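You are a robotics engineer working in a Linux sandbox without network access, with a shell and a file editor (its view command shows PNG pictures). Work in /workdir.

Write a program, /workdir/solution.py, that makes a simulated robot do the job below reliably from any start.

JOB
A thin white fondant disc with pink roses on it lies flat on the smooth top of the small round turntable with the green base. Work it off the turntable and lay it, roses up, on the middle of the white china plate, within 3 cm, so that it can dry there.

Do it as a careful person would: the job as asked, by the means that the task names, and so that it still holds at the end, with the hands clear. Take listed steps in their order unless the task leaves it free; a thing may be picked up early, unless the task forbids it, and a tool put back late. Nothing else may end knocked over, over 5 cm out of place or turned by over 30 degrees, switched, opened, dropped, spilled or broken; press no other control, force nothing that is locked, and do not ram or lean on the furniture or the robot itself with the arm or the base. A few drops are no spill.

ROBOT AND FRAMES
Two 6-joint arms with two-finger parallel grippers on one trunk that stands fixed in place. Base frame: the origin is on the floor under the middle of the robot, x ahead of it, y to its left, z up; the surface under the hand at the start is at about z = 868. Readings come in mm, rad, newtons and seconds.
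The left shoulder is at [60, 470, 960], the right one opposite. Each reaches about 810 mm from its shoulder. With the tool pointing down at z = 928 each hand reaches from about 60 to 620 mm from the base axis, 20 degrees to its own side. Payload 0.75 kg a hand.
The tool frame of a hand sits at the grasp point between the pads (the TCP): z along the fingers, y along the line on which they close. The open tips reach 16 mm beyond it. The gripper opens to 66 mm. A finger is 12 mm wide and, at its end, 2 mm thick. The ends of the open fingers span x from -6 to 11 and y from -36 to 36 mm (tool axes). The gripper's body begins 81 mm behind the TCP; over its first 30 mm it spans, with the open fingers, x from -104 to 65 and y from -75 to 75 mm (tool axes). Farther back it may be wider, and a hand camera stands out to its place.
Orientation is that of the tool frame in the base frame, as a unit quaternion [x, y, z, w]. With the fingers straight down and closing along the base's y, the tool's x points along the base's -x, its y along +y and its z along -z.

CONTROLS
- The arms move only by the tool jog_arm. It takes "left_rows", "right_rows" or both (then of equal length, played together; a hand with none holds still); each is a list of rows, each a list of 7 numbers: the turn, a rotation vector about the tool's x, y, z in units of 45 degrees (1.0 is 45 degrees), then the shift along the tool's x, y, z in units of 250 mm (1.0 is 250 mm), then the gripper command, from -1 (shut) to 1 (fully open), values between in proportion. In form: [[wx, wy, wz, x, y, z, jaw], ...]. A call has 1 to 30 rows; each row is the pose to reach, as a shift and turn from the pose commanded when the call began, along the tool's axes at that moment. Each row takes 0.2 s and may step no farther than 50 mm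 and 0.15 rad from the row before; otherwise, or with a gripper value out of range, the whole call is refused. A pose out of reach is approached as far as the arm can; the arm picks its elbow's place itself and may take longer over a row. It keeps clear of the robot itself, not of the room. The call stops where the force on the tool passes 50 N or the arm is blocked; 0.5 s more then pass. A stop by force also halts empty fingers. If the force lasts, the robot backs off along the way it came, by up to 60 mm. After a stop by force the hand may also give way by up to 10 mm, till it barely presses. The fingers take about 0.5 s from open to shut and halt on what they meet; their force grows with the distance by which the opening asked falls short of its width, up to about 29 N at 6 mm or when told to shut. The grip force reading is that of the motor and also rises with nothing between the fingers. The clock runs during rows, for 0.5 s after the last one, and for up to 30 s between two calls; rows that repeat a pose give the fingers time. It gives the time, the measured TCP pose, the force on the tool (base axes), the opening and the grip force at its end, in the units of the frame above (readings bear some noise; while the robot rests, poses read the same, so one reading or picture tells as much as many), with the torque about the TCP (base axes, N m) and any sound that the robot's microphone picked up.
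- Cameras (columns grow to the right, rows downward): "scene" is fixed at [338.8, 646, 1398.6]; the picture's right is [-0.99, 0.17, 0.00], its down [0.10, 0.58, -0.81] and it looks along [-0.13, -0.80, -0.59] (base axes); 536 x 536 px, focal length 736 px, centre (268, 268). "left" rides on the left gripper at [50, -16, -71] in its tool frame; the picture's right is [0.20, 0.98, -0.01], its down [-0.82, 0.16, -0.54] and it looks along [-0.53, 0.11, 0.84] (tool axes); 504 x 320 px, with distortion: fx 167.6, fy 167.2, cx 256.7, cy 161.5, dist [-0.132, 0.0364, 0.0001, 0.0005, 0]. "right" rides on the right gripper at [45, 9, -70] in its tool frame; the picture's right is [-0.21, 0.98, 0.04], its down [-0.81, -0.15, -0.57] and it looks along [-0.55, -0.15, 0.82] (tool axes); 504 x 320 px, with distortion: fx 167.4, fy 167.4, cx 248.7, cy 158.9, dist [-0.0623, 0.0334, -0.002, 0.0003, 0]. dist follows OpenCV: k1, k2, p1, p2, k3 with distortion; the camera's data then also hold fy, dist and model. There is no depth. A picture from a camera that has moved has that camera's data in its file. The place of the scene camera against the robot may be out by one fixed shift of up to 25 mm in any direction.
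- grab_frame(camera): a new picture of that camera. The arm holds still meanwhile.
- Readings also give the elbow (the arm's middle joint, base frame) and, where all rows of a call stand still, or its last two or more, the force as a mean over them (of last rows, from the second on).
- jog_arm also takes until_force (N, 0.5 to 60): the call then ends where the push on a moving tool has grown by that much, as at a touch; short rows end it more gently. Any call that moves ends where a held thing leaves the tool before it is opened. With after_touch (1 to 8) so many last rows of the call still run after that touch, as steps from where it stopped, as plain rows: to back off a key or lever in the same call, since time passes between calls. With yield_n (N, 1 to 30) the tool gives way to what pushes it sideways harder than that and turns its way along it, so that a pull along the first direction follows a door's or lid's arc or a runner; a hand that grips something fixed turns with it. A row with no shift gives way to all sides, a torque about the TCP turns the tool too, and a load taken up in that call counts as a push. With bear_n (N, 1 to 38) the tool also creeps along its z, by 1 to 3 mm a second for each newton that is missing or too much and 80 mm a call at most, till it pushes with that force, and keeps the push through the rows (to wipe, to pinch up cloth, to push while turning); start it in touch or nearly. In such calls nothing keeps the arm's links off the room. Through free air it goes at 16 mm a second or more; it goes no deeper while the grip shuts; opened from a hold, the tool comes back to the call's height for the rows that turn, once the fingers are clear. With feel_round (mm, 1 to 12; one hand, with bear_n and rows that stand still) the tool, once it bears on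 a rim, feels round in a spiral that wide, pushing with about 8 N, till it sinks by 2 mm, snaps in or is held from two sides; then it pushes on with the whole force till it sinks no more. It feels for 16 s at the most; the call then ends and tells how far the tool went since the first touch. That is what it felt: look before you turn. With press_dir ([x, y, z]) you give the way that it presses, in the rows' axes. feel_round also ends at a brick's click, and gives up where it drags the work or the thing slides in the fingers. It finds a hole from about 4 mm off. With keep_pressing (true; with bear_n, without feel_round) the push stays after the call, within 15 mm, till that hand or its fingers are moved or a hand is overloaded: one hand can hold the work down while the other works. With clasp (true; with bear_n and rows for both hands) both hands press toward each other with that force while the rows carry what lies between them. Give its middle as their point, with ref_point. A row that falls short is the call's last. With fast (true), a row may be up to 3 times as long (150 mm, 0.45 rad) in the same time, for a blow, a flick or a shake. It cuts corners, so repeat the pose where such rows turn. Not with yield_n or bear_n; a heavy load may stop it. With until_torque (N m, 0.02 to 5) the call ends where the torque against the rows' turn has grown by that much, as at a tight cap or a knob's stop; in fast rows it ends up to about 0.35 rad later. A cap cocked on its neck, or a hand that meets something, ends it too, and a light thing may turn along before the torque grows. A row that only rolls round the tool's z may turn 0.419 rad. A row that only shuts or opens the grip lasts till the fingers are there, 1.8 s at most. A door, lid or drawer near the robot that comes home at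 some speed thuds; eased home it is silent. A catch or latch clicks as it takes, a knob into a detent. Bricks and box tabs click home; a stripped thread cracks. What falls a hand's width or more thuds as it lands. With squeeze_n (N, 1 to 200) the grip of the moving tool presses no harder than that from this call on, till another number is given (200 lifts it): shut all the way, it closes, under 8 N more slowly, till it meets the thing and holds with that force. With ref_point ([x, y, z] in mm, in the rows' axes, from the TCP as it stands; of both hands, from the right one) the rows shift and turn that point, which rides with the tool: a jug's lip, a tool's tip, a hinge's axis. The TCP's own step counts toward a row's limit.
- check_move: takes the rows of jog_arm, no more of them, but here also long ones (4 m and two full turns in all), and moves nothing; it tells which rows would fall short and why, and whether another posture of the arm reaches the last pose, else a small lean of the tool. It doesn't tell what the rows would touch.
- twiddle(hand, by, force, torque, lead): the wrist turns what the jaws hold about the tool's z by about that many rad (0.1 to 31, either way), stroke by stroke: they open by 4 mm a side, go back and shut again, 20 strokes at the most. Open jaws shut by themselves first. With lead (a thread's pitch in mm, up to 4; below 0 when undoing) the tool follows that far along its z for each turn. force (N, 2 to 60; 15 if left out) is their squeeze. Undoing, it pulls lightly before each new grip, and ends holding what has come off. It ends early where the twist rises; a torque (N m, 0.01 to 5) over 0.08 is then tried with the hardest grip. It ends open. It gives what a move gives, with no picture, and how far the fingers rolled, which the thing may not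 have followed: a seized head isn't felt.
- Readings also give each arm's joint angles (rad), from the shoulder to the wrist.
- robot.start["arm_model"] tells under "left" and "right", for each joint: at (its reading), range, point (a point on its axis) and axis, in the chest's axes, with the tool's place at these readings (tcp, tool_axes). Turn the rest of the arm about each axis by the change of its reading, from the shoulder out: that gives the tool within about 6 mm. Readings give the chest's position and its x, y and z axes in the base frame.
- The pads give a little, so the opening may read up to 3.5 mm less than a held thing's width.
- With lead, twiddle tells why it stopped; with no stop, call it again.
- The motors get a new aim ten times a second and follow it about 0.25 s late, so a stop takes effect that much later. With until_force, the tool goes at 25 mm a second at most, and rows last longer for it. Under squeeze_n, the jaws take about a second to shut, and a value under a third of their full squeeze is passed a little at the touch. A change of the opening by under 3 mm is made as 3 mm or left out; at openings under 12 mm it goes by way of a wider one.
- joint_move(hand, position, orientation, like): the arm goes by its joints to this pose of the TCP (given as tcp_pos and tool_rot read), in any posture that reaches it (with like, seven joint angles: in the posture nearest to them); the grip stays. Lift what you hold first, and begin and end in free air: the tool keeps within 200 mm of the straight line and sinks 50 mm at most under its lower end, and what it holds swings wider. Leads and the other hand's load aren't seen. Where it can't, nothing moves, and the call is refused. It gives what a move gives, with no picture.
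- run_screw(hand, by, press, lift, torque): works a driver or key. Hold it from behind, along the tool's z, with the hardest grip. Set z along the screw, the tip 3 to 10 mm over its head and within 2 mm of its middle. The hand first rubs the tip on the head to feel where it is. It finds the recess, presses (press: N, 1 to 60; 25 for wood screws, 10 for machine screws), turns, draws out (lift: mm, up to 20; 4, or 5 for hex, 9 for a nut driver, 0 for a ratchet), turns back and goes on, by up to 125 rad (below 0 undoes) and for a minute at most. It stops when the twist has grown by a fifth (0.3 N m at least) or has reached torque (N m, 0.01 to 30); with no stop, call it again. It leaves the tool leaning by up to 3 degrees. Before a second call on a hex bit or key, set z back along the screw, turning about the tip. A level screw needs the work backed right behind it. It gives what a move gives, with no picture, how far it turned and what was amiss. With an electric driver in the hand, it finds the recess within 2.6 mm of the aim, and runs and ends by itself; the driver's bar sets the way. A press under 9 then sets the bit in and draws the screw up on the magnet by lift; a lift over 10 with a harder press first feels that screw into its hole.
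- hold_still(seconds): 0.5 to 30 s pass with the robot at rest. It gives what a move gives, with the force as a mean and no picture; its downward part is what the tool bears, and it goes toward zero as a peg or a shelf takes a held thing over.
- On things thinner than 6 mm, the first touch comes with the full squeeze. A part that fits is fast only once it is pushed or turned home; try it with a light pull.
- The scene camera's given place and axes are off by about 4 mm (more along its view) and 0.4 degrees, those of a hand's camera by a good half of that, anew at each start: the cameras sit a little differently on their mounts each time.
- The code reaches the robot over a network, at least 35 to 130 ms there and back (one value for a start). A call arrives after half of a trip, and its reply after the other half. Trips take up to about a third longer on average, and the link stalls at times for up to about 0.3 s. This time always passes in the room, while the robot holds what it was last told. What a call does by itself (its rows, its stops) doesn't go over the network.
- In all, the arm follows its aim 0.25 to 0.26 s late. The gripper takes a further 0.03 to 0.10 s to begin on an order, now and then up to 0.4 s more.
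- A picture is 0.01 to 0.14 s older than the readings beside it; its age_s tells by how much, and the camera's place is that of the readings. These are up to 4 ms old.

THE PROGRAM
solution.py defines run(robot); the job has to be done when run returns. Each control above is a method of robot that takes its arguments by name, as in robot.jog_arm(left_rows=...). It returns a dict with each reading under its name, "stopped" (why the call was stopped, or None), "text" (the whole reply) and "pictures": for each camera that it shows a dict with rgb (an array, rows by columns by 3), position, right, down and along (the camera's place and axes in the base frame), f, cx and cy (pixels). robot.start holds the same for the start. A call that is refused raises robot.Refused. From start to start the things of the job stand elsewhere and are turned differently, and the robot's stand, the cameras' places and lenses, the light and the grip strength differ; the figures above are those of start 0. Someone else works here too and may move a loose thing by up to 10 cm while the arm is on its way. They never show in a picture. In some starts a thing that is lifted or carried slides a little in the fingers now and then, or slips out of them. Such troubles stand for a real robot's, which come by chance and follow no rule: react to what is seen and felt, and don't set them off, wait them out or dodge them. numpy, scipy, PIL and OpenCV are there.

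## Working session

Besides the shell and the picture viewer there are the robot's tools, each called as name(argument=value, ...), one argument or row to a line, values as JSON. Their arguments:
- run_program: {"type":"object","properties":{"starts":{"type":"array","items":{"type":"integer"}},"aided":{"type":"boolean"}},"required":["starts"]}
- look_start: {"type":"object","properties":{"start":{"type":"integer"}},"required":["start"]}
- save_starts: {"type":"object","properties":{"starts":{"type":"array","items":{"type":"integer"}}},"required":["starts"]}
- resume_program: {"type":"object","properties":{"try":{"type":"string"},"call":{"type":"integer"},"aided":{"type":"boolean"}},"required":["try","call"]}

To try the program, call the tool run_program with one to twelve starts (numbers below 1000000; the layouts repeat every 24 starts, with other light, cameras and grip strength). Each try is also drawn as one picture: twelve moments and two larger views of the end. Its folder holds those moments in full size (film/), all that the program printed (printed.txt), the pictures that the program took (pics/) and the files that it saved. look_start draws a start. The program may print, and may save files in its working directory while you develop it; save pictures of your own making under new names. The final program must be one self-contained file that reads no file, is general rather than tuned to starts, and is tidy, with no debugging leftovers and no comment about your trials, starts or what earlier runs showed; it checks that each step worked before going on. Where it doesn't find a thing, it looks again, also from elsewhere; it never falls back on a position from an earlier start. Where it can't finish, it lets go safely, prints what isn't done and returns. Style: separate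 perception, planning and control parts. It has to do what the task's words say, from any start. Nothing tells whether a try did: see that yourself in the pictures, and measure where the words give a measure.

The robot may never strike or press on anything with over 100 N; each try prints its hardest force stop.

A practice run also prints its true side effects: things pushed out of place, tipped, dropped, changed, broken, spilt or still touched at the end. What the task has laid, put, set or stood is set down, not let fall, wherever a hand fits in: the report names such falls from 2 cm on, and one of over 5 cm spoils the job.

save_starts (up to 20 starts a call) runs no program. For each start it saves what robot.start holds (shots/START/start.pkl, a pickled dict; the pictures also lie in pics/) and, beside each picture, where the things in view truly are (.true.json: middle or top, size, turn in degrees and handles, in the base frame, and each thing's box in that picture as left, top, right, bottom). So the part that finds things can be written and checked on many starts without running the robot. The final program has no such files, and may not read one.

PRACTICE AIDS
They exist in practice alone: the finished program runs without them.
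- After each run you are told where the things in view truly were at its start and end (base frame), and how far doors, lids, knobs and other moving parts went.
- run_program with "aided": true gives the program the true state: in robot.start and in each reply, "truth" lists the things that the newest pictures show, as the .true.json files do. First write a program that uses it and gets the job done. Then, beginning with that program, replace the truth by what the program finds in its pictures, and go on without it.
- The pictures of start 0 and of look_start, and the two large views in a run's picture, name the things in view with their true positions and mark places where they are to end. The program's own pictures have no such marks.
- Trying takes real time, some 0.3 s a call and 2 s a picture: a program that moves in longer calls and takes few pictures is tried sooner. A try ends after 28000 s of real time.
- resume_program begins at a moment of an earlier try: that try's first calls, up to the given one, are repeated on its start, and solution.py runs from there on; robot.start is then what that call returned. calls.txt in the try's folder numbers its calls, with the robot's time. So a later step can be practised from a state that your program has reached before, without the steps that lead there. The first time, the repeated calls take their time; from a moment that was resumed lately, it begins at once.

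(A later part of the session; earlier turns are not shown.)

```bash
cd /workdir && cat src/30_plan.py src/40_ctl.py
```

```text
# ---------------------------------------------------------------------------
# Planning
# ---------------------------------------------------------------------------

RAKE_GAP = 30.0          # two fingertips this far apart keep the disc between them
RAKE_HOVER = 1.5         # their height over what the disc lies on
RUN_UP = 9.0             # their distance from the disc as they come down
OVERHANG = 0.62          # wanted of the disc over the turntable's rim, in its radii
BITE = 14.0              # how far the fingers reach over the disc's faces
TAKE_GAP, LOOSE_GAP = 30.0, 18.0
TAKE_PITCH, LAND_PITCH, LAY_PITCH, LEAVE_PITCH = np.radians([25, 30, 45, 52])

Grasp = namedtuple("Grasp", "heading roll")   # roll: 1 with the tool's y up, -1 with it down


def raking_axes(facing, lean):
    """Fingers down with level tips; the camera's side faces that heading, and leans there."""
    x = along(facing)
    return np.column_stack([x, np.cross(-UP, x), -UP]) @ turn([0, -lean, 0])


def hovering(spot, axes, height):
    """The pose over a spot in which the raking fingers' lowest corner has that height."""
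    pose = Pose(level(spot), axes)
    return Pose(pose.place + (height - fingertips(pose, RAKE_GAP)[:, 2].min()) * UP, axes)


def rake_distance(survey):
    """From the raking fingertips to the middle of the disc that they push."""
    return np.sqrt(survey.disc_radius ** 2 - (RAKE_GAP / 2) ** 2) + TIP_HALF_WIDTH + 0.5


def side_pose(grasp, pitch, gap, lower_tip):
    """One finger over the other, both pitched down, with the lower one's tip at that point."""
    ahead = along(grasp.heading)
    z = np.cos(pitch) * ahead - np.sin(pitch) * UP
    normal = np.sin(pitch) * ahead + np.cos(pitch) * UP
    y = grasp.roll * normal
    return Pose(lower_tip + gap / 2 * normal, np.column_stack([np.cross(y, z), y, z]))


def holding_pose(survey, grasp, pitch, far_edge):
    """The pose in which the held disc's far edge is at that point."""
    back = np.sin(pitch) * UP - np.cos(pitch) * along(grasp.heading)
    return side_pose(grasp, pitch, DISC_THICKNESS, far_edge + (2 * survey.disc_radius - BITE) * back)


def taking_poses(survey, grasp, middle):
    """The poses for taking a disc with that middle from the turntable's rim, in their order."""
    ahead = along(grasp.heading)
    middle = level(middle) + survey.height("top") * UP
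    near_edge, far_edge = middle - survey.disc_radius * ahead, middle + survey.disc_radius * ahead
    under = near_edge + BITE * (np.cos(TAKE_PITCH) * ahead - np.sin(TAKE_PITCH) * UP) - 7 * UP

    def open_at(back, up):
        return side_pose(grasp, TAKE_PITCH, TAKE_GAP, under - back * ahead + up * UP)

    return dict(high=open_at(15, 95), above=open_at(26, 45), before=open_at(26, 6),
                under=open_at(0, 0),
                tilted=holding_pose(survey, grasp, TAKE_PITCH, far_edge + 2 * UP),
                lifted=holding_pose(survey, grasp, TAKE_PITCH, far_edge + 20 * UP))


def laying_poses(survey, grasp):
    """The poses for laying the held disc on the plate's middle, in their order."""
    ahead = along(grasp.heading)
    middle = level(survey.plate) + survey.height("plate") * UP
    near_edge, far_edge = middle - survey.disc_radius * ahead, middle + survey.disc_radius * ahead
    carried = survey.height("top") + 20 - middle[2]
    return dict(high=holding_pose(survey, grasp, TAKE_PITCH, far_edge + carried * UP),
                above=holding_pose(survey, grasp, LAND_PITCH, far_edge + 18 * UP),
                landed=holding_pose(survey, grasp, LAND_PITCH, far_edge + 3 * UP),
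                laid=side_pose(grasp, LAY_PITCH, LOOSE_GAP,
                               near_edge + BITE * np.cos(LAY_PITCH) * ahead + 5 * UP),
                out=side_pose(grasp, LEAVE_PITCH, LOOSE_GAP, near_edge - 14 * ahead + 6 * UP),
                away=side_pose(grasp, LEAVE_PITCH, LOOSE_GAP, near_edge - 25 * ahead + 70 * UP))


def hand_outline(pose):
    """Points on the outside of the hand and wrist, without the fingertips."""
    boxes = [((-10, 10), (-55, 55), [-74]), ((-32, 14), (-75, 75), (-97, -119)),
             ((-104, 65), (-25, 25), (-100, -150)), ((-35, 35), (-35, 35), (-180, -250))]
    points = np.array([point for box in boxes for point in itertools.product(*box)], float)
    return pose.place + points @ pose.axes.T


def clearance(survey, pose):
    """The hand's least distance from the turntable, the deck and its own arm's foot."""
    points = hand_outline(pose)
    x, z = points[:, 0], points[:, 2]
    foot = survey.linkage.shoulder
    return min(np.maximum(length((points - survey.top)[:, :2]) - survey.top_radius,
                          z - survey.top[2]).min(),
               np.maximum(x - DECK_FRONT, z - DECK_TOP).min(),
               np.maximum(length((points - foot)[:, :2]) - 90, z - foot[2] - 150).min())


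def awkwardness(survey, poses, angles):
    """How near the arm comes to its limits or to things on its way through the poses.

    Returns that and the joint angles at the end; infinity and None if a pose is out of reach.
    """
    linkage, start, worst = survey.linkage, survey.hand(angles), 0.0
    for end in poses:
        distance, angle = separation(start, end)
        for share in np.linspace(0, 1, 2 + int(max(distance / 60, angle / 0.25)))[1:]:
            pose = between(start, end, share)
            angles = survey.angles_for(pose, angles)
            if angles is None:
                return np.inf, None
            room = np.minimum(angles - linkage.lowest, linkage.highest - angles)
            lacks = np.r_[1 - room / [0.2, 0.2, 0.45, 0.2, 0.2, 0.2], 1 - abs(angles[4]) / 0.4,
                          1.5 - clearance(survey, pose) / 18]
            worst = max(worst, 10 * np.square(np.maximum(lacks, 0)).sum())
        start = end
    return worst, angles


def cheapest(options, further_cost):
    """The (cost, option) with the least sum of its own and its further cost; (inf, None) if none."""
    best = np.inf, None
    for cost, option in sorted(options, key=lambda pair: pair[0]):
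        if cost >= best[0]:
            break
        cost += further_cost(option)
        if cost < best[0]:
            best = cost, option
    return best


def rim_spot(survey, heading):
    """Where the disc's middle should be for a hand that comes with that heading."""
    return survey.top - along(heading) * (survey.top_radius - (1 - OVERHANG) * survey.disc_radius)


def plan_laying(survey, grasp, angles):
    """The cost and the grasp, turned if need be, with which to lay the disc down."""
    options = [((change / 1.2) ** 2 + ((grasp.heading + change) / 1.2) ** 2,
                grasp._replace(heading=grasp.heading + change))
               for change in np.radians(np.arange(-60, 61, 15))]
    return cheapest(options, lambda option: awkwardness(
        survey, laying_poses(survey, option).values(), angles)[0])


def plan_grasp(survey, angles, raked):
    """The cost and the grasp for the disc as it lies (raked) or as it can be made to lie."""
    offset = level(survey.top - survey.disc)
    inward = heading_of(offset)
    if raked:
        headings = [(3 * (change / 0.3) ** 2, inward + change) for change in np.linspace(-0.3, 0.3, 7)]
    else:
        headings = [((heading / 0.6) ** 2 + length(offset) / 40 * abs(np.sin(heading - inward)), heading)
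                    for heading in np.radians(np.arange(-70, 71, 7))]

    def effort(grasp):
        middle = survey.disc if raked else rim_spot(survey, grasp.heading)
        cost, lifted = awkwardness(survey, taking_poses(survey, grasp, middle).values(), angles)
        return cost if lifted is None else cost + plan_laying(survey, grasp, lifted)[0]

    return cheapest([(cost, Grasp(heading, roll)) for cost, heading in headings for roll in (-1, 1)],
                    effort)


def plan_raking(survey, way, goal, angles):
    """The hand's axes for raking the disc along a heading to the goal, or None."""
    height = survey.height(survey.rest)
    behind = -along(way) * (survey.disc_radius + RUN_UP)
    options = [(((lean - 0.2) / 0.25) ** 2 + 2 * (side < 0),
                raking_axes(way + np.pi * (side < 0), side * lean))
               for side in (1, -1) for lean in np.radians([3, 12, 20, 28, 36, 44])]
    return cheapest(options, lambda axes: awkwardness(
        survey, [hovering(survey.disc + behind, axes, height + 40),
                 hovering(survey.disc + behind, axes, height),
                 hovering(goal + behind, axes, height)], angles)[0])[1]


def plan_stroke(survey, goal, way, most):
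    """The disc's next shift toward the goal, about along way; None if it has come far enough."""
    rest = level(goal - survey.disc)
    ahead = rest @ way
    aside = rest - ahead * way
    if survey.rest == "top":
        outward = unit(level(survey.disc - survey.top)) @ way
        if outward > 0.3:
            ahead = min(ahead, (OVERHANG * survey.disc_radius - survey.overhang) / outward)
    if ahead < 1.5:
        return None
    ahead = min(most, ahead if ahead < 9 else ahead - 4)
    return ahead * way + min(length(aside), 0.2 * ahead) * unit(aside)


def plan_view(survey, spot, distance, angles):
    """A pose that far over a spot from which the hand's camera sees it well, or None."""
    options = []
    for swing, lean in itertools.product(np.radians([0, -30, 30]), np.radians([12, 24, 36, 48])):
        axes = raking_axes(np.pi + swing, lean)
        options.append((swing ** 2 + 3 * lean ** 2, Pose(spot - axes @ [20, 0, distance], axes)))
    return cheapest(options, lambda pose: awkwardness(survey, [pose], angles)[0])[1]


def free_spot(survey, axes, near):
    """The spot next to near where the raking fingertips would stand on the bare turntable."""
    steps = np.arange(-survey.top_radius, survey.top_radius, 2.0)
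    spots = survey.top + np.array(list(itertools.product(steps, steps, [0])))
    corners = (spots[:, None] + fingertips(Pose(np.zeros(3), axes), RAKE_GAP))[..., :2]
    margin = np.minimum(survey.top_radius - 4 - length(corners - survey.top[:2]),
                        length(corners - survey.disc[:2]) - survey.disc_radius).min(1)
    return spots[np.argmax(30 * np.minimum(margin, 7) - length((spots - near)[:, :2]))]


# ---------------------------------------------------------------------------
# Control
# ---------------------------------------------------------------------------

class Setback(Exception):
    """A step did not work; the job takes a fresh look and goes on from there."""


class Arm:
    """One arm, moved along paths of joint angles.

    A joint comes to rest short of its aim by its slack, and off it by its sag. Both are learnt
    from every move and added to the aims.
    """

    SLACK = np.array([4.5, 18, 10, 4, 5, 5]) / 1000

    def __init__(self, robot, side):
        self.robot, self.side = robot, side
        self.linkage = Linkage(robot.start, side)
        self._read(robot.start)
        self.aim, self.wanted_gap = self.angles, FULL_GAP
        self.lags = np.column_stack([0 * self.SLACK, self.SLACK])
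        self.lag_covs = np.array([np.diag([0.008, 0.3 * slack]) ** 2 for slack in self.SLACK])

    def _read(self, reply):
        axes = Rotation.from_quat(reply[self.side + "_tool_rot"]).as_matrix()
        pose = Pose(reply[self.side + "_tcp_pos"] + axes @ TIPS, axes)
        rounded = np.array(reply[self.side + "_joint angles"])[self.linkage.joints]
        exact = self.linkage.angles_for(pose, rounded)
        self.angles = rounded if exact is None else exact
        self.gap = reply[self.side + "_finger_gap"]

    def grip(self, gap, **options):
        """Open or shut the fingers to that gap, with the arm at rest."""
        self.wanted_gap = gap
        self._jog([self.aim] * 3, **options)

    def follow(self, path, learn=True):
        """Pass through the joint angles of the path; raises Setback if the arm is stopped."""
        stations, ways = [self.angles], []
        for angles in path:
            moves = np.abs(angles - stations[-1]) > 0.0008
            ways.append(np.sign(angles - stations[-1]) * moves)
            stations.append(np.where(moves, angles, stations[-1]))
        last_way = np.zeros(len(self.angles))
        for way in ways:
            last_way = np.where(way, way, last_way)
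        aims, way = [], last_way
        for station, next_way in zip(stations[::-1], [last_way] + ways[::-1]):
            way = np.where(next_way, next_way, way)
            aims.insert(0, np.where(way, station - self.lags[:, 0] + way * self.lags[:, 1], self.aim))
        self._jog(aims)
        if learn:
            self._learn(last_way, np.abs(self.angles - stations[0]))

    def _learn(self, ways, travels):
        self.lag_covs[:, 0, 0] += (0.001 + 0.005 * min(travels.max(), 1)) ** 2
        for joint in np.flatnonzero(ways):
            slope, cov = np.array([1, -ways[joint]]), self.lag_covs[joint]
            spread = np.sqrt(slope @ cov @ slope + 0.0018 ** 2)
            gain = cov @ slope / spread ** 2
            news = self.angles[joint] - self.aim[joint] - slope @ self.lags[joint]
            self.lags[joint] += gain * np.clip(news, -2 * spread, 2 * spread)
            cov -= np.outer(gain, slope @ cov)

    def _jog(self, aims, **options):
        steps = [self.aim]
        for aim in aims:
            distance, angle = separation(self.linkage.pose(steps[-1]), self.linkage.pose(aim))
            steps.extend(np.linspace(steps[-1], aim, 2 + int(max(distance / 44, angle / 0.13)))[1:])
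        for first in range(1, len(steps), 30):
            part, origin = steps[first:first + 30], self.linkage.pose(self.aim)
            rows = [[*(turn_vector(origin.axes.T @ pose.axes) / (np.pi / 4)).tolist(),
                     *(origin.axes.T @ (tcp_of(pose) - tcp_of(origin)) / 250).tolist(),
                     2 * self.wanted_gap / FULL_GAP - 1] for pose in map(self.linkage.pose, part)]
            reply = self.robot.jog_arm(**{self.side + "_rows": rows}, **options)
            self._read(reply)
            self.aim = part[-1]
            if reply["stopped"] or "out of reach" in reply["text"]:
                self.aim = self.angles - self.lags[:, 0]
                self.lag_covs[:, 0, 0] += self.SLACK ** 2
                raise Setback(f"the {self.side} arm stopped: {reply['stopped'] or 'out of reach'}")


def tcp_of(pose):
    return pose.place - pose.axes @ TIPS


def straight_path(model, start, end, angles, step):
    """Joint angles along the straight way between two poses, in steps that shorten at its end."""
    distance, angle = separation(start, end)
    count = int(np.pi / 2 * max(distance, 250 * angle) / step) + 1
    path = []
    for share in np.sin(np.pi / 2 * np.arange(1, count + 1) / count):
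        angles = model.angles_for(between(start, end, share), angles)
        if angles is None:
            raise Setback("a pose is out of the arm's reach")
        path.append(angles)
    return path


def draw_back(arm):
    """Raise an idle arm's hand and bring it near its shoulder, out of the way and of the view."""
    start, shoulder = arm.linkage.pose(arm.angles), arm.linkage.shoulder
    outward = level(start.place - shoulder)
    height = max(start.place[2] + 20, shoulder[2] + 190)
    end = Pose(level(shoulder) + min(260, length(outward)) * unit(outward) + height * UP, start.axes)
    arm.follow(straight_path(arm.linkage, start, end, arm.angles, 30))
```

```bash
cd /workdir && cat src/50_job.py dev/hooks.py dev/build.sh dev/exp.py dev/lib.py dev/ed.py
```

```text
# ---------------------------------------------------------------------------
# The job
# ---------------------------------------------------------------------------

ATTEMPTS = 10
SQUEEZE = 6.0            # N
WELL_CENTRED = 20.0      # the disc is left where it lies if it is this near the plate's middle


class Job:
    def __init__(self, robot):
        self.robot = robot
        self.arms = [Arm(robot, side) for side in ("left", "right")]
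        self.arm = self.survey = None
        self.top_felt, self.hover = False, RAKE_HOVER

    def do(self):
        """Work till the disc lies on the plate's middle; raises Setback if that fails."""
        self.find_things()
        trouble = "the disc is not on the middle of the plate"
        for _ in range(ATTEMPTS):
            try:
                if self.next_step():
                    return
            except Setback as setback:
                trouble = str(setback)
                print("Setback:", trouble)
                self.back_off()
        raise Setback(trouble)

    def next_step(self):
        """Do what the disc's place calls for; tells whether it lies where it should."""
        survey = self.survey
        self.find_disc()
        if survey.rest == "top":
            self.bring_to_rim()
            self.lay(self.take())
        elif survey.rest == "table":
            raise Setback("the disc lies on the table")
        elif length(level(survey.disc - survey.plate)) > WELL_CENTRED:
            self.rake(lambda: survey.plate)
        else:
            return True
        return False

    # Looking and moving

    def picture(self, camera):
        return Picture(self.robot.grab_frame(camera=camera)["pictures"][camera])

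    def look(self, scene=True, fingers=False):
        """Bring the survey up to date; tells whether the disc was seen."""
        seen = scene and self.survey.see_from_scene(self.picture("scene"))
        picture = self.picture(self.arm.side)
        if fingers:
            self.survey.see_fingers(picture, self.arm.angles, self.arm.gap)
        return self.survey.see_from_hand(picture, self.arm.angles, seen) or seen

    @property
    def hand(self):
        return self.survey.hand(self.arm.angles)

    def tip_height(self):
        """Of the raking fingertips over what the disc rests on."""
        return fingertips(self.hand, RAKE_GAP)[:, 2].min() - self.survey.height(self.survey.rest)

    def move(self, pose, step=28):
        """Go straight to a true pose, by at most step mm in a row."""
        self.arm.follow(straight_path(self.survey, self.hand, pose, self.arm.angles, step))

    def shift(self, vector, step=28):
        self.move(self.hand._replace(place=self.hand.place + vector), step)

    def view(self, spot, distance):
        pose = plan_view(self.survey, spot, distance, self.arm.angles)
        if pose is None:
            return False
        self.move(pose)
        return self.look(fingers=True)

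    def back_off(self):
        try:
            self.shift(max(0, self.survey.height("top") + 50 - self.hand.place[2]) * UP, 15)
        except Setback:
            pass

    # Finding

    def find_things(self):
        """Find the turntable, the disc and the plate, and choose the arm that is nearer to them."""
        picture = Picture(self.robot.start["pictures"]["scene"])
        height = min(arm.linkage.hand.place[2] for arm in self.arms) - 130
        sight = first_sight(picture, height)
        if sight is None:
            raise Setback("the disc, the turntable and the plate were not all found")
        top = sight[1][0]
        self.arm, idle = sorted(self.arms, key=lambda arm: length(arm.linkage.shoulder - top))
        self.survey = Survey(sight, self.arm.linkage, self.arm.angles)
        self.survey.see_from_scene(picture)
        draw_back(idle)
        for distance in (150, 90):
            self.view(self.survey.disc, distance)

    def find_disc(self):
        if not self.look():
            raise Setback("the disc is not to be seen")

    # Raking

    def bring_to_rim(self):
        survey = self.survey
        if (survey.overhang > BITE + 3
                and plan_grasp(survey, self.arm.angles, raked=True)[0] < 8):
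            return
        grasp = plan_grasp(survey, self.arm.angles, raked=False)[1]
        if grasp is None:
            raise Setback("the turntable's rim and the plate are not both in reach")
        self.rake(lambda: rim_spot(survey, grasp.heading))

    def rake(self, goal):
        """Slide the disc by its edge to goal(), with two fingertips that clear what it lies on."""
        survey = self.survey
        self.view(survey.disc, 45)
        self.arm.grip(RAKE_GAP)
        way = unit(level(goal() - survey.disc))
        axes = plan_raking(survey, heading_of(way), goal(), self.arm.angles)
        if axes is None:
            raise Setback("the disc's far side is out of reach")
        distance = rake_distance(survey)
        start = survey.disc

        def behind(height):
            if length(survey.disc - start) > 8:
                raise Setback("the disc has been moved")
            return hovering(survey.disc - (distance + RUN_UP) * way, axes,
                            survey.height(survey.rest) + height)

        self.move(behind(25))
        self.look()
        if survey.rest == "top" and not self.top_felt:
            self.feel_top(free_spot(survey, axes, behind(0).place), axes)
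        self.move(behind(10), 12)
        self.look()
        self.move(behind(self.hover), 4)
        self.look()
        for stroke in [2] + [13] * 14:
            push = plan_stroke(survey, goal(), way, stroke)
            if push is None:
                break
            self.move(hovering(survey.disc + push - distance * way, axes,
                               survey.height(survey.rest) + self.hover), 5)
            survey.note_push(push)
            if not self.look():
                raise Setback("the disc went out of sight")
            if length(level(survey.disc - distance * way - self.hand.place)) > 6:
                self.hover = max(self.hover - 0.7, 0)
                raise Setback("the disc did not stay between the fingertips")
        self.shift(-6 * way + 4 * UP, 5)
        self.shift(45 * UP)

    def feel_top(self, spot, axes):
        """Lower the fingertips on the bare turntable till they stand, to learn their true height."""
        survey = self.survey
        for height in (14, 7):
            self.move(hovering(spot, axes, survey.height("top") + height), height)
            self.look(scene=False)
        start, first_height = self.hand, self.tip_height()
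        depths = np.arange(2.0, 20.0, 1.6)
        stations = [survey.angles_for(start._replace(place=start.place - depth * UP), self.arm.angles)
                    for depth in depths]
        for depth, angles in zip(depths, stations):
            if angles is None:
                break
            self.arm.follow([angles], learn=False)
            self.look(scene=False)
            if self.tip_height() - (first_height - depth) > 2.2:
                survey.note_touch(self.arm.angles, RAKE_GAP)
                self.top_felt = True
                self.shift(11 * UP, 8)
                return
        raise Setback("the turntable's top was not felt")

    # Taking and laying

    def take(self):
        """Take the overhanging disc by its faces and lift it; returns the grasp."""
        survey = self.survey
        self.look()
        grasp = plan_grasp(survey, self.arm.angles, raked=True)[1]
        if grasp is None:
            raise Setback("the overhanging disc is out of reach")
        start = survey.disc
        self.arm.grip(TAKE_GAP)
        for name, step in (("high", 28), ("above", 20), ("before", 12)):
            self.move(taking_poses(survey, grasp, survey.disc)[name], step)
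            self.look()
            if length(survey.disc - start) > 10 or survey.overhang < BITE:
                raise Setback("the disc does not overhang as it should")
        poses = taking_poses(survey, grasp, survey.disc)
        self.move(poses["under"], 6)
        self.look(scene=False)
        self.move(poses["tilted"], 5)
        self.arm.grip(0, squeeze_n=SQUEEZE)
        survey.held = True
        self.check_hold()
        self.move(poses["lifted"], 8)
        return grasp

    def check_hold(self):
        if not 0.5 < self.arm.gap < 2 * DISC_THICKNESS:
            raise Setback("the disc is not between the fingers")

    def lay(self, grasp):
        """Carry the disc to the plate, rest its far edge there and let the near edge down."""
        survey = self.survey
        self.check_hold()
        self.look()
        grasp = plan_laying(survey, grasp, self.arm.angles)[1]
        if grasp is None:
            raise Setback("the plate is out of reach")
        for name, step in (("high", 24), ("above", 12)):
            self.move(laying_poses(survey, grasp)[name], step)
            self.check_hold()
            self.look()
        poses = laying_poses(survey, grasp)
        self.move(poses["landed"], 5)
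        self.arm.grip(LOOSE_GAP)
        self.move(poses["laid"], 7)
        self.move(poses["out"], 6)
        survey.held = False
        self.move(poses["away"], 15)


def run(robot):
    try:
        Job(robot).do()
        print("The disc lies on the middle of the plate.")
    except Setback as setback:
        print("Not done:", setback)


# ===== development hooks =====
import sys, pickle, traceback, inspect
np.set_printoptions(precision=1, suppress=True, linewidth=200)
_run = run
class _Rec:
    def __init__(s, robot):
        s.r = robot; s.start = robot.start; s.Refused = robot.Refused; s.log = [('start', {}, robot.start)]; s.T = {}
        s.note(robot.start)
    def note(s, r):
        for t in r.get('truth') or []: s.T[t['name']] = t
    def __getattr__(s, n):
        def f(**k):
            r = getattr(s.r, n)(**k); s.log.append((n, k, r)); s.note(r)
            if r.get('stopped') or any('sound' in k for k in r): print('   !! call', len(s.log) - 1, r.get('stopped'), {k: v for k, v in r.items() if 'sound' in k})
            return r
        return f
_IMS = []
def _ov(job, pic, tag):
    sv = job.survey; im = pic.rgb.astype(np.uint8).copy(); an = np.linspace(0, 2 * np.pi, 30, endpoint=False)
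    for pts, col in ((circle(sv.top, sv.top_radius, an), (0, 0, 255)), (circle(sv.plate, sv.plate_radius, an), (0, 160, 0)), (circle(sv.disc, sv.disc_radius, an[::2]), (255, 120, 0)), (fingertips(job.hand, job.arm.gap), (255, 0, 0))):
        for p in pic.project(pts[pic.shows(pts)]): cv2.circle(im, tuple((p * 16).astype(int)), 14, col, -1, cv2.LINE_AA, 4)
    cv2.putText(im, tag, (4, 14), 0, 0.5, (255, 255, 0), 1); cv2.imwrite('ov_%s.jpg' % tag, im[..., ::-1], [1, 92])
def _who():
    return '/'.join([f.function for f in inspect.stack()[2:5] if f.function not in ('next_step', 'do', 'run', '_look', '_mv')][::-1][-2:])
def _hook(rec):
    info = []; pics = []
    G = globals(); m0 = measure_marks; c0 = Survey._confirmed; l0 = Job.look; p0 = Job.picture; v0 = Job.move; g0 = Arm.grip
    def mm(*a):
        r = m0(*a); info.append('m%d' % len(r.numbers) if r.noise < 1 else 'mc'); return r
    def cc(s, p, rim):
        r = c0(s, p, rim); info.append(str(len(r.angles))); return r
    def pic(s, cam):
        p = p0(s, cam); pics.append((p, '%03d%s' % (len(rec.log) - 1, cam[0]))); info.append('|'); return p
    def _look(s, *a, **k):
        info.clear(); pics.clear(); h0 = s.hand.place - s.survey.top
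        r = l0(s, *a, **k); sv = s.survey; T = rec.T
        for p, tag in pics: _ov(s, p, tag)
        x = ''
        if 'pink rose topper' in T and 'turntable plate' in T:
            d = T['pink rose topper']; t = T['turntable plate']
            x = 'TRUE d%s tilt %s top%s spin %s' % (np.array(d['centre']) - t['centre'], d['tilt'], t['centre'][:2], t['now'])
        print('%3d look %-14s' % (len(rec.log) - 1, _who()[-14:]), int(r), sv.rest, 'd', (sv.disc - sv.top)[:2], 'oh%.1f' % sv.overhang, 'tip%.1f' % s.tip_height(), 'corr', s.hand.place - sv.top - h0, ' '.join(info), x)
        return r
    def _mv(s, pose, *a, **k):
        v0(s, pose, *a, **k); print('%3d move %-14s' % (len(rec.log) - 1, _who()[-14:]), pose.place - s.survey.top, 'err', s.hand.place - pose.place, 'gap', s.arm.gap)
    def gr(s, gap, **k):
        g0(s, gap, **k); print('%3d grip' % (len(rec.log) - 1), gap, '->', s.gap, rec.log[-1][2][s.side + '_gripper_force'])
    def wrap(n):
        f = G[n]
        def w(*a, **k):
            r = f(*a, **k)
            if inspect.stack()[1].function != 'effort': print('   ', n, k, (round(r[0], 2), r[1] and (round(np.degrees(r[1].heading)), r[1].roll)) if isinstance(r, tuple) else r if r is None else (r[:, 0] * 10, r[:, 2] * 10))
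            return r
        G[n] = w
    for n in ('plan_grasp', 'plan_laying', 'plan_raking'): wrap(n)
    G['measure_marks'] = mm; Survey._confirmed = cc; Job.look = _look; Job.picture = pic; Job.move = _mv; Arm.grip = gr
    i0 = Job.__init__
    def init(s, r): i0(s, r); rec.job = s
    Job.__init__ = init
def run(robot):
    out = sys.stdout; sys.stdout = open('out.txt', 'w'); rec = _Rec(robot); _hook(rec)
    try: _run(rec)
    except Exception: traceback.print_exc(file=sys.stdout)
    sv = rec.job.survey
    if sv: print('END top', sv.top, 'R%.1f' % sv.top_radius, 'plate', sv.plate, 'R%.1f' % sv.plate_radius, 'disc', sv.disc, 'r%.1f' % sv.disc_radius, 'mount', sv.belief['mount'], 'calls', len(rec.log))
    sys.stdout.close(); sys.stdout = out
    pickle.dump(rec.log, open('log.pkl', 'wb'))
    print(''.join(l for l in open('out.txt') if l[:3] in ('Set', 'Not', 'The', 'Tra') or '!!' in l)[-700:])
#!/bin/sh
cd /workdir; cat src/*.py > solution.py; [ "$1" = final ] || cat dev/hooks.py >> solution.py
[ -n "$2" ] && echo "$2" >> solution.py
python3 -c "import solution"; rm -rf __pycache__
ATTEMPTS=1
def lay(self, grasp):
    survey = self.survey
    self.look()
    grasp = plan_laying(survey, grasp, self.arm.angles)[1]
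    for name, step in (("high", 24), ("above", 12)):
        self.move(laying_poses(survey, grasp)[name], step)
        self.look()
    poses = laying_poses(survey, grasp)
    self.move(poses["landed"], 5); self.look()
    self.arm.grip(LOOSE_GAP); self.look()
    for a,b in (("landed","laid"),("laid","out"),("out","away")):
        for k in (0.33,0.66,1):
            self.move(between(poses[a],poses[b],k),6); self.look(scene=False)
Job.lay=lay
import glob,sys,pickle,json
sys.path.insert(0,'/workdir/dev')
src=''.join(open(f).read() for f in sorted(glob.glob('/workdir/src/*.py')))
open('/workdir/dev/_all.py','w').write(src)
from _all import *
from reach import things
from mont import mont
from PIL import Image
np.set_printoptions(precision=1,suppress=True,linewidth=200)
def thing(r,n):
    for t in r.get('truth') or []:
        if t['name']==n: return t
def draw(pic,sets,k=2):
    im=cv2.resize(pic.rgb.astype(np.uint8),None,fx=k,fy=k,interpolation=cv2.INTER_CUBIC)
    for pts,col in sets:
        for p in np.reshape(pts,(-1,2)):
            if np.abs(p).max()<3000: cv2.circle(im,tuple(((p+.5)*k*16-8).astype(int)),20,col,-1,cv2.LINE_AA,4)
    return Image.fromarray(im)
def overlay(sv,pic,k=2,extra=()):
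    an=np.linspace(0,2*np.pi,40,endpoint=False)
    def P(x): x=x[pic.shows(x)]; return pic.project(x)
    return draw(pic,[(P(circle(sv.top,sv.top_radius,an)),(0,0,255)),(P(circle(sv.plate,sv.plate_radius,an)),(0,160,0)),(P(circle(sv.disc,sv.disc_radius,an[::2])),(255,120,0)),(P(sv.disc+MARKS@sv._disc_axes()),(0,255,255))]+[(P(np.reshape(e,(-1,3))),(255,0,0)) for e in extra],k)
def sub(f,*pairs):
    f='/workdir/'+f;s=open(f).read()
    for a,b in pairs:
        assert a in s,(f,a)
        s=s.replace(a,b)
    open(f,'w').write(s)
def cut(f,a,b,new):
    f='/workdir/'+f;s=open(f).read();i=s.index(a);j=s.index(b,i) if b else len(s)
    open(f,'w').write(s[:i]+new+s[j:])
```

View /workdir/start0/pics/000_scene.png

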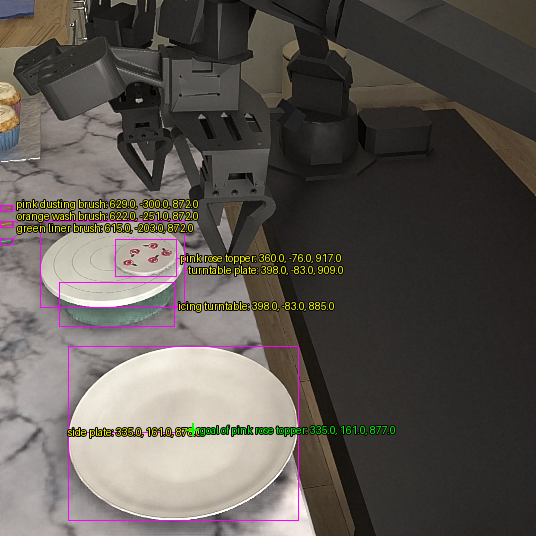

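```bash
cd /workdir && ls runs/009_start0 | head -20; cut -c1-230 runs/009_start0/out.txt | tail -70
```

```text
calls.txt
film
film.png
log.pkl
out.txt
ov_003s.jpg
ov_004r.jpg
ov_006s.jpg
ov_007r.jpg
ov_008s.jpg
ov_009r.jpg
ov_011s.jpg
ov_012r.jpg
ov_015s.jpg
ov_016r.jpg
ov_018r.jpg
ov_020r.jpg
ov_022r.jpg
ov_024r.jpg
ov_026r.jpg
 22 look rake/feel_top  1 top d [-37.7   6.7] oh-7.0 tip7.2 corr [0.2 0.3 0.1] | m5 0 0 0 0 0 TRUE d[-10.  -6.   8.] tilt 0 top[398.0, -83.0] spin 0.0
 24 look rake/feel_top  1 top d [-37.7   6.7] oh-7.0 tip5.2 corr [-0.1  0.2  0. ] | m5 0 0 0 0 0 TRUE d[-10.  -6.   8.] tilt 0 top[398.0, -83.0] spin 0.0
 26 look rake/feel_top  1 top d [-37.7   6.7] oh-7.0 tip0.9 corr [ 0.1 -0.1 -0.1] | m5 0 0 0 0 0 TRUE d[-10.  -6.   8.] tilt 0 top[398.0, -83.0] spin 0.0
 28 look rake/feel_top  0 top d [-37.7   6.7] oh-7.0 tip1.6 corr [0. 0. 0.] | 0 0 0 0 0 TRUE d[-10.  -6.   8.] tilt 0 top[398.0, -83.0] spin 0.0
 30 look rake/feel_top  1 top d [-37.7   6.7] oh-7.0 tip1.6 corr [0.1 0.3 0.2] | m5 0 0 0 0 0 TRUE d[-10.  -6.   8.] tilt 0 top[398.0, -83.0] spin 0.0
 32 look rake/feel_top  0 top d [-37.7   6.7] oh-7.0 tip-0.4 corr [0. 0. 0.] | 0 0 0 0 0 TRUE d[-10.  -6.   8.] tilt 0 top[398.0, -83.0] spin 0.5
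 34 look rake/feel_top  0 top d [-37.7   6.7] oh-7.0 tip-0.5 corr [0. 0. 0.] | 0 0 0 0 0 TRUE d[-10.  -6.   8.] tilt 0 top[398.0, -83.0] spin 0.5
 35 move feel_top/shift [10.2  5.9 12.2] err [-0.9 -0.5 -5.3] gap 30.0
 36 move ng_to_rim/rake [ 8.7  4.3 11. ] err [ 0.  -0.2  0.8] gap 30.0
 38 look ng_to_rim/rake 1 top d [-37.8   6.6] oh-7.1 tip10.6 corr [-0.2 -0.6 -0.2] | m5 70 29 | m5 0 0 0 0 0 TRUE d[-10.  -6.   8.] tilt 0 top[398.0, -83.0] spin 0.4
 39 move ng_to_rim/rake [8.7 4.2 2.5] err [ 1.  -0.1 -0.3] gap 30.0
 41 look ng_to_rim/rake 1 top d [-37.8   6.6] oh-7.1 tip1.1 corr [ 0.  -0.1 -0. ] | m5 70 28 | 0 0 0 0 0 TRUE d[-10.  -6.   8.] tilt 0 top[398.0, -83.0] spin 0.4
 42 move ng_to_rim/rake [-2.3  4.9  2.5] err [ 0.2  0.3 -0.4] gap 30.0
 44 look ng_to_rim/rake 1 top d [-13.9  -3.9] oh-31.1 tip0.9 corr [ 27.3 -10.8  -0.2] | m5 70 31 | m6 0 26 0 10 19 TRUE d[-14.  -4.   8.] tilt 0 top[398.0, -83.0] spin -0.3
 45 move ng_to_rim/rake [10.7 -2.5  2.5] err [1.1 0.1 0.9] gap 30.0
 47 look ng_to_rim/rake 1 top d [-26.9   0.6] oh-18.7 tip2.4 corr [0.3 0.4 0. ] | m5 70 30 | m6 0 25 0 13 22 TRUE d[-27.   0.   8.] tilt 0 top[398.0, -83.0] spin -0.7
 48 move ng_to_rim/rake [-2.3  1.9  2.5] err [-0.1 -0.4  1. ] gap 30.0
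 50 look ng_to_rim/rake 1 top d [-41.1   4.1] oh-4.3 tip2.6 corr [-0.  -0.1  0.1] | m5 70 26 | m6 0 32 0 12 26 TRUE d[-41.   4.   8.] tilt 0 top[398.0, -83.0] spin -1.5
 51 move ng_to_rim/rake [-16.5   5.5   2.5] err [-0.3 -0.2  0.9] gap 30.0
 53 look ng_to_rim/rake 1 top d [-55.7   8.2] oh10.6 tip2.4 corr [0.4 0.  0.1] | m5 70 23 | m6 0 35 0 11 24 TRUE d[-56.   8.   8.] tilt 0 top[398.0, -83.0] spin -2.1
 54 move ng_to_rim/rake [-25.8   6.1   2.5] err [-0.2  0.8  0.6] gap 30.0
 56 look ng_to_rim/rake 1 top d [-65.    9.4] oh20.0 tip2.0 corr [ 0.1 -0.  -0.1] | m5 70 22 | m6 0 32 7 11 19 TRUE d[-65.  10.   8.] tilt 0 top[398.0, -83.0] spin -2.2
 57 move ng_to_rim/rake [-29.6   7.2   2.5] err [-0.1  0.6  0.5] gap 30.0
 59 look ng_to_rim/rake 1 top d [-68.7  10.7] oh23.9 tip2.0 corr [-0.1 -0.1  0. ] | m5 70 23 | m6 0 31 9 7 19 TRUE d[-69.  11.   8.] tilt 0 top[398.0, -83.0] spin -2.9
 60 move rake/shift     [-23.8   7.4   7. ] err [-0.2 -0.7 -1.1] gap 30.0
 61 move rake/shift     [-24.    6.7  50.9] err [ 1.2 -0.6 -3.1] gap 30.0
 63 look take           1 top d [-68.9  10.4] oh24.0 tip46.4 corr [-0.2  0.  -0.3] | m5 71 30 | 0 40 16 22 28 TRUE d[-69.  10.   8.] tilt 0 top[398.0, -83.0] spin -2.5
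    plan_grasp {'raked': True} (np.float64(0.29), (-9, -1))
 64 grip 30.0 -> 30.0 0.2
 65 move take           [-100.2   15.2   95.7] err [-0.7 -0.8  2.2] gap 30.0
 67 look take           1 top d [-69.1  10.2] oh24.2 tip83.8 corr [0.5 0.5 0.4] | m5 72 33 | m10 0 23 19 24 10 TRUE d[-69.  10.   8.] tilt 0 top[398.0, -83.0] spin -2.5
 68 move take           [-111.4   16.6   45.7] err [ 0.1 -0.4  1.4] gap 30.0
 70 look take           1 top d [-69.2  10.1] oh24.3 tip32.9 corr [-0.5  0.   0.3] | m5 71 33 | m6 22 37 12 18 19 TRUE d[-69.  10.   8.] tilt 0 top[398.0, -83.0] spin -2.5
 71 move take           [-111.4   16.5    6.7] err [ 2.1 -0.4 -0.3] gap 30.0
 73 look take           1 top d [-69.2  10.1] oh24.3 tip-7.8 corr [-0.5  0.3  0.3] | m5 71 33 | m5 26 33 0 9 15 TRUE d[-69.  10.   8.] tilt 0 top[398.0, -83.0] spin -2.5
 74 move take           [-85.7  12.6   0.7] err [ 0.5  0.2 -0.2] gap 30.0
 75 look take           1 top d [-69.2  10.1] oh24.3 tip-14.2 corr [ 0.1 -0.  -0.1] | m5 27 35 0 0 14 TRUE d[-69.  10.   8.] tilt 0 top[398.0, -83.0] spin -2.5
 76 move take           [-84.5  12.5  28.3] err [-0.1  0.5 -0.3] gap 30.0
 77 grip 0 -> 2.9 5.7
 78 move take           [-84.5  12.5  46.3] err [-0.  -0.9 -0.8] gap 2.9
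 80 look lay            0 top d [-69.3  10. ] oh24.4 tip30.7 corr [-0.   0.2 -0.3] | 71 30 | 0 14 10 11 11 TRUE d[-65.   9.  42.] tilt 25 top[398.0, -83.0] spin -2.5
    plan_laying {} (np.float64(0.29), (21, -1))
 81 move lay            [-78.1 237.5  46.3] err [ 0.5  0.3 -3. ] gap 2.9
 83 look lay            0 top d [-69.2  10. ] oh24.2 tip29.2 corr [-0.5  0.8  0.4] | 61 33 | 14 0 0 0 0 TRUE d[-58. 244.  40.] tilt 25 top[398.0, -83.0] spin -2.5
 84 move lay            [-75.6 238.4   9.6] err [0.  0.8 0.8] gap 2.9
 86 look lay            0 top d [-69.1  10. ] oh24.2 tip-3.2 corr [ 0.1 -0.6  0.2] | 63 33 | 11 0 0 0 0 TRUE d[-57. 244.   4.] tilt 30 top[398.0, -83.0] spin -2.5
 87 move lay            [-75.6 238.4  -5.4] err [1.4 0.1 0.1] gap 2.9
 89 look lay            0 top d [-69.1  10. ] oh24.1 tip-20.4 corr [ 1.3 -0.2 -1.3] | 62 33 | 14 0 0 0 0 TRUE d[-55. 244. -11.] tilt 30 top[398.0, -83.0] spin -2.5
 90 grip 18.0 -> 17.9 0.0
 92 look lay            0 top d [-69.1  10. ] oh24.1 tip-20.4 corr [-0.3 -0.1  0.1] | 61 33 | 22 0 0 0 0 TRUE d[-56. 244. -17.] tilt 27 top[398.0, -83.0] spin -2.5
 93 move lay            [-77.5 237.4 -12.8] err [-0.5 -1.1 -4.3] gap 17.9
 94 look lay            0 top d [-69.1  10. ] oh24.1 tip-29.8 corr [-0.6  0.1  0.4] | 22 0 0 0 0 TRUE d[-59. 242. -22.] tilt 19 top[398.0, -83.0] spin -2.5
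 95 move lay            [-79.5 236.6 -20.2] err [-0.8  0.5  3.3] gap 17.9
 96 look lay            0 top d [-69.1  10. ] oh24.1 tip-29.5 corr [-0.3 -0.  -0.3] | 19 0 0 0 0 TRUE d[-61. 243. -22.] tilt 19 top[398.0, -83.0] spin -2.5
 97 move lay            [-81.6 235.8 -27.8] err [0.3 0.7 2.5] gap 17.9
 98 look lay            0 top d [-69.1  10. ] oh24.1 tip-36.5 corr [-0.1 -0.3  0.1] | 20 0 0 0 0 TRUE d[-60. 242. -25.] tilt 13 top[398.0, -83.0] spin -2.5
 99 move lay            [-88.7 233.  -27.7] err [-1.  -0.1 -4. ] gap 17.9
100 look lay            0 top d [-69.1  10. ] oh24.1 tip-42.7 corr [-0.1  0.2 -0.1] | 21 0 0 0 0 TRUE d[-69. 240. -28.] tilt 8 top[398.0, -83.0] spin -2.5
101 move lay            [-95.8 230.2 -27.7] err [ 0.5  0.2 -3.8] gap 17.9
102 look lay            0 top d [-69.1  10. ] oh24.1 tip-42.2 corr [ 0.3 -0.1 -0.4] | 22 0 0 0 0 TRUE d[-74. 238. -27.] tilt 10 top[398.0, -83.0] spin -2.5
103 move lay            [-103.1  227.4  -27.6] err [-1.6 -0.7 -4. ] gap 17.9
104 look lay            0 top d [-69.1  10. ] oh24.1 tip-41.0 corr [-0.1  0.2  0.5] | 22 0 0 0 0 TRUE d[-84. 234. -27.] tilt 9 top[398.0, -83.0] spin -2.5
105 move lay            [-106.5  226.    -6.5] err [-0.5  0.4 -2. ] gap 17.9
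106 look lay            0 top d [-69.1  10. ] oh24.1 tip-18.3 corr [-0.7 -1.6  0.1] | 24 0 0 0 0 TRUE d[-86. 234. -18.] tilt 26 top[398.0, -83.0] spin -2.5
107 move lay            [-109.9  224.7   14.7] err [-0.3  0.7  3.2] gap 17.9
108 look lay            0 top d [-69.1  10. ] oh24.1 tip7.9 corr [-0.4 -0.3 -0.1] | 26 0 0 0 0 TRUE d[-83. 235. -33.] tilt 0 top[398.0, -83.0] spin -2.5
109 move lay            [-113.4  223.4   36.5] err [ 0.1 -0.3 -1.4] gap 17.9
110 look lay            0 top d [-69.1  10. ] oh24.2 tip24.9 corr [-0.1 -0.  -0.3] | 27 0 0 0 0 TRUE d[-83. 235. -33.] tilt 0 top[398.0, -83.0] spin -2.5
Not done: the disc is not on the middle of the plate
END top [396.9 -77.2 912.7] R81.5 plate [333.4 165.9 886.6] R106.2 disc [327.8 -67.2 917.4] r35.8 mount [-1.9  1.2  2.6] calls 111
```

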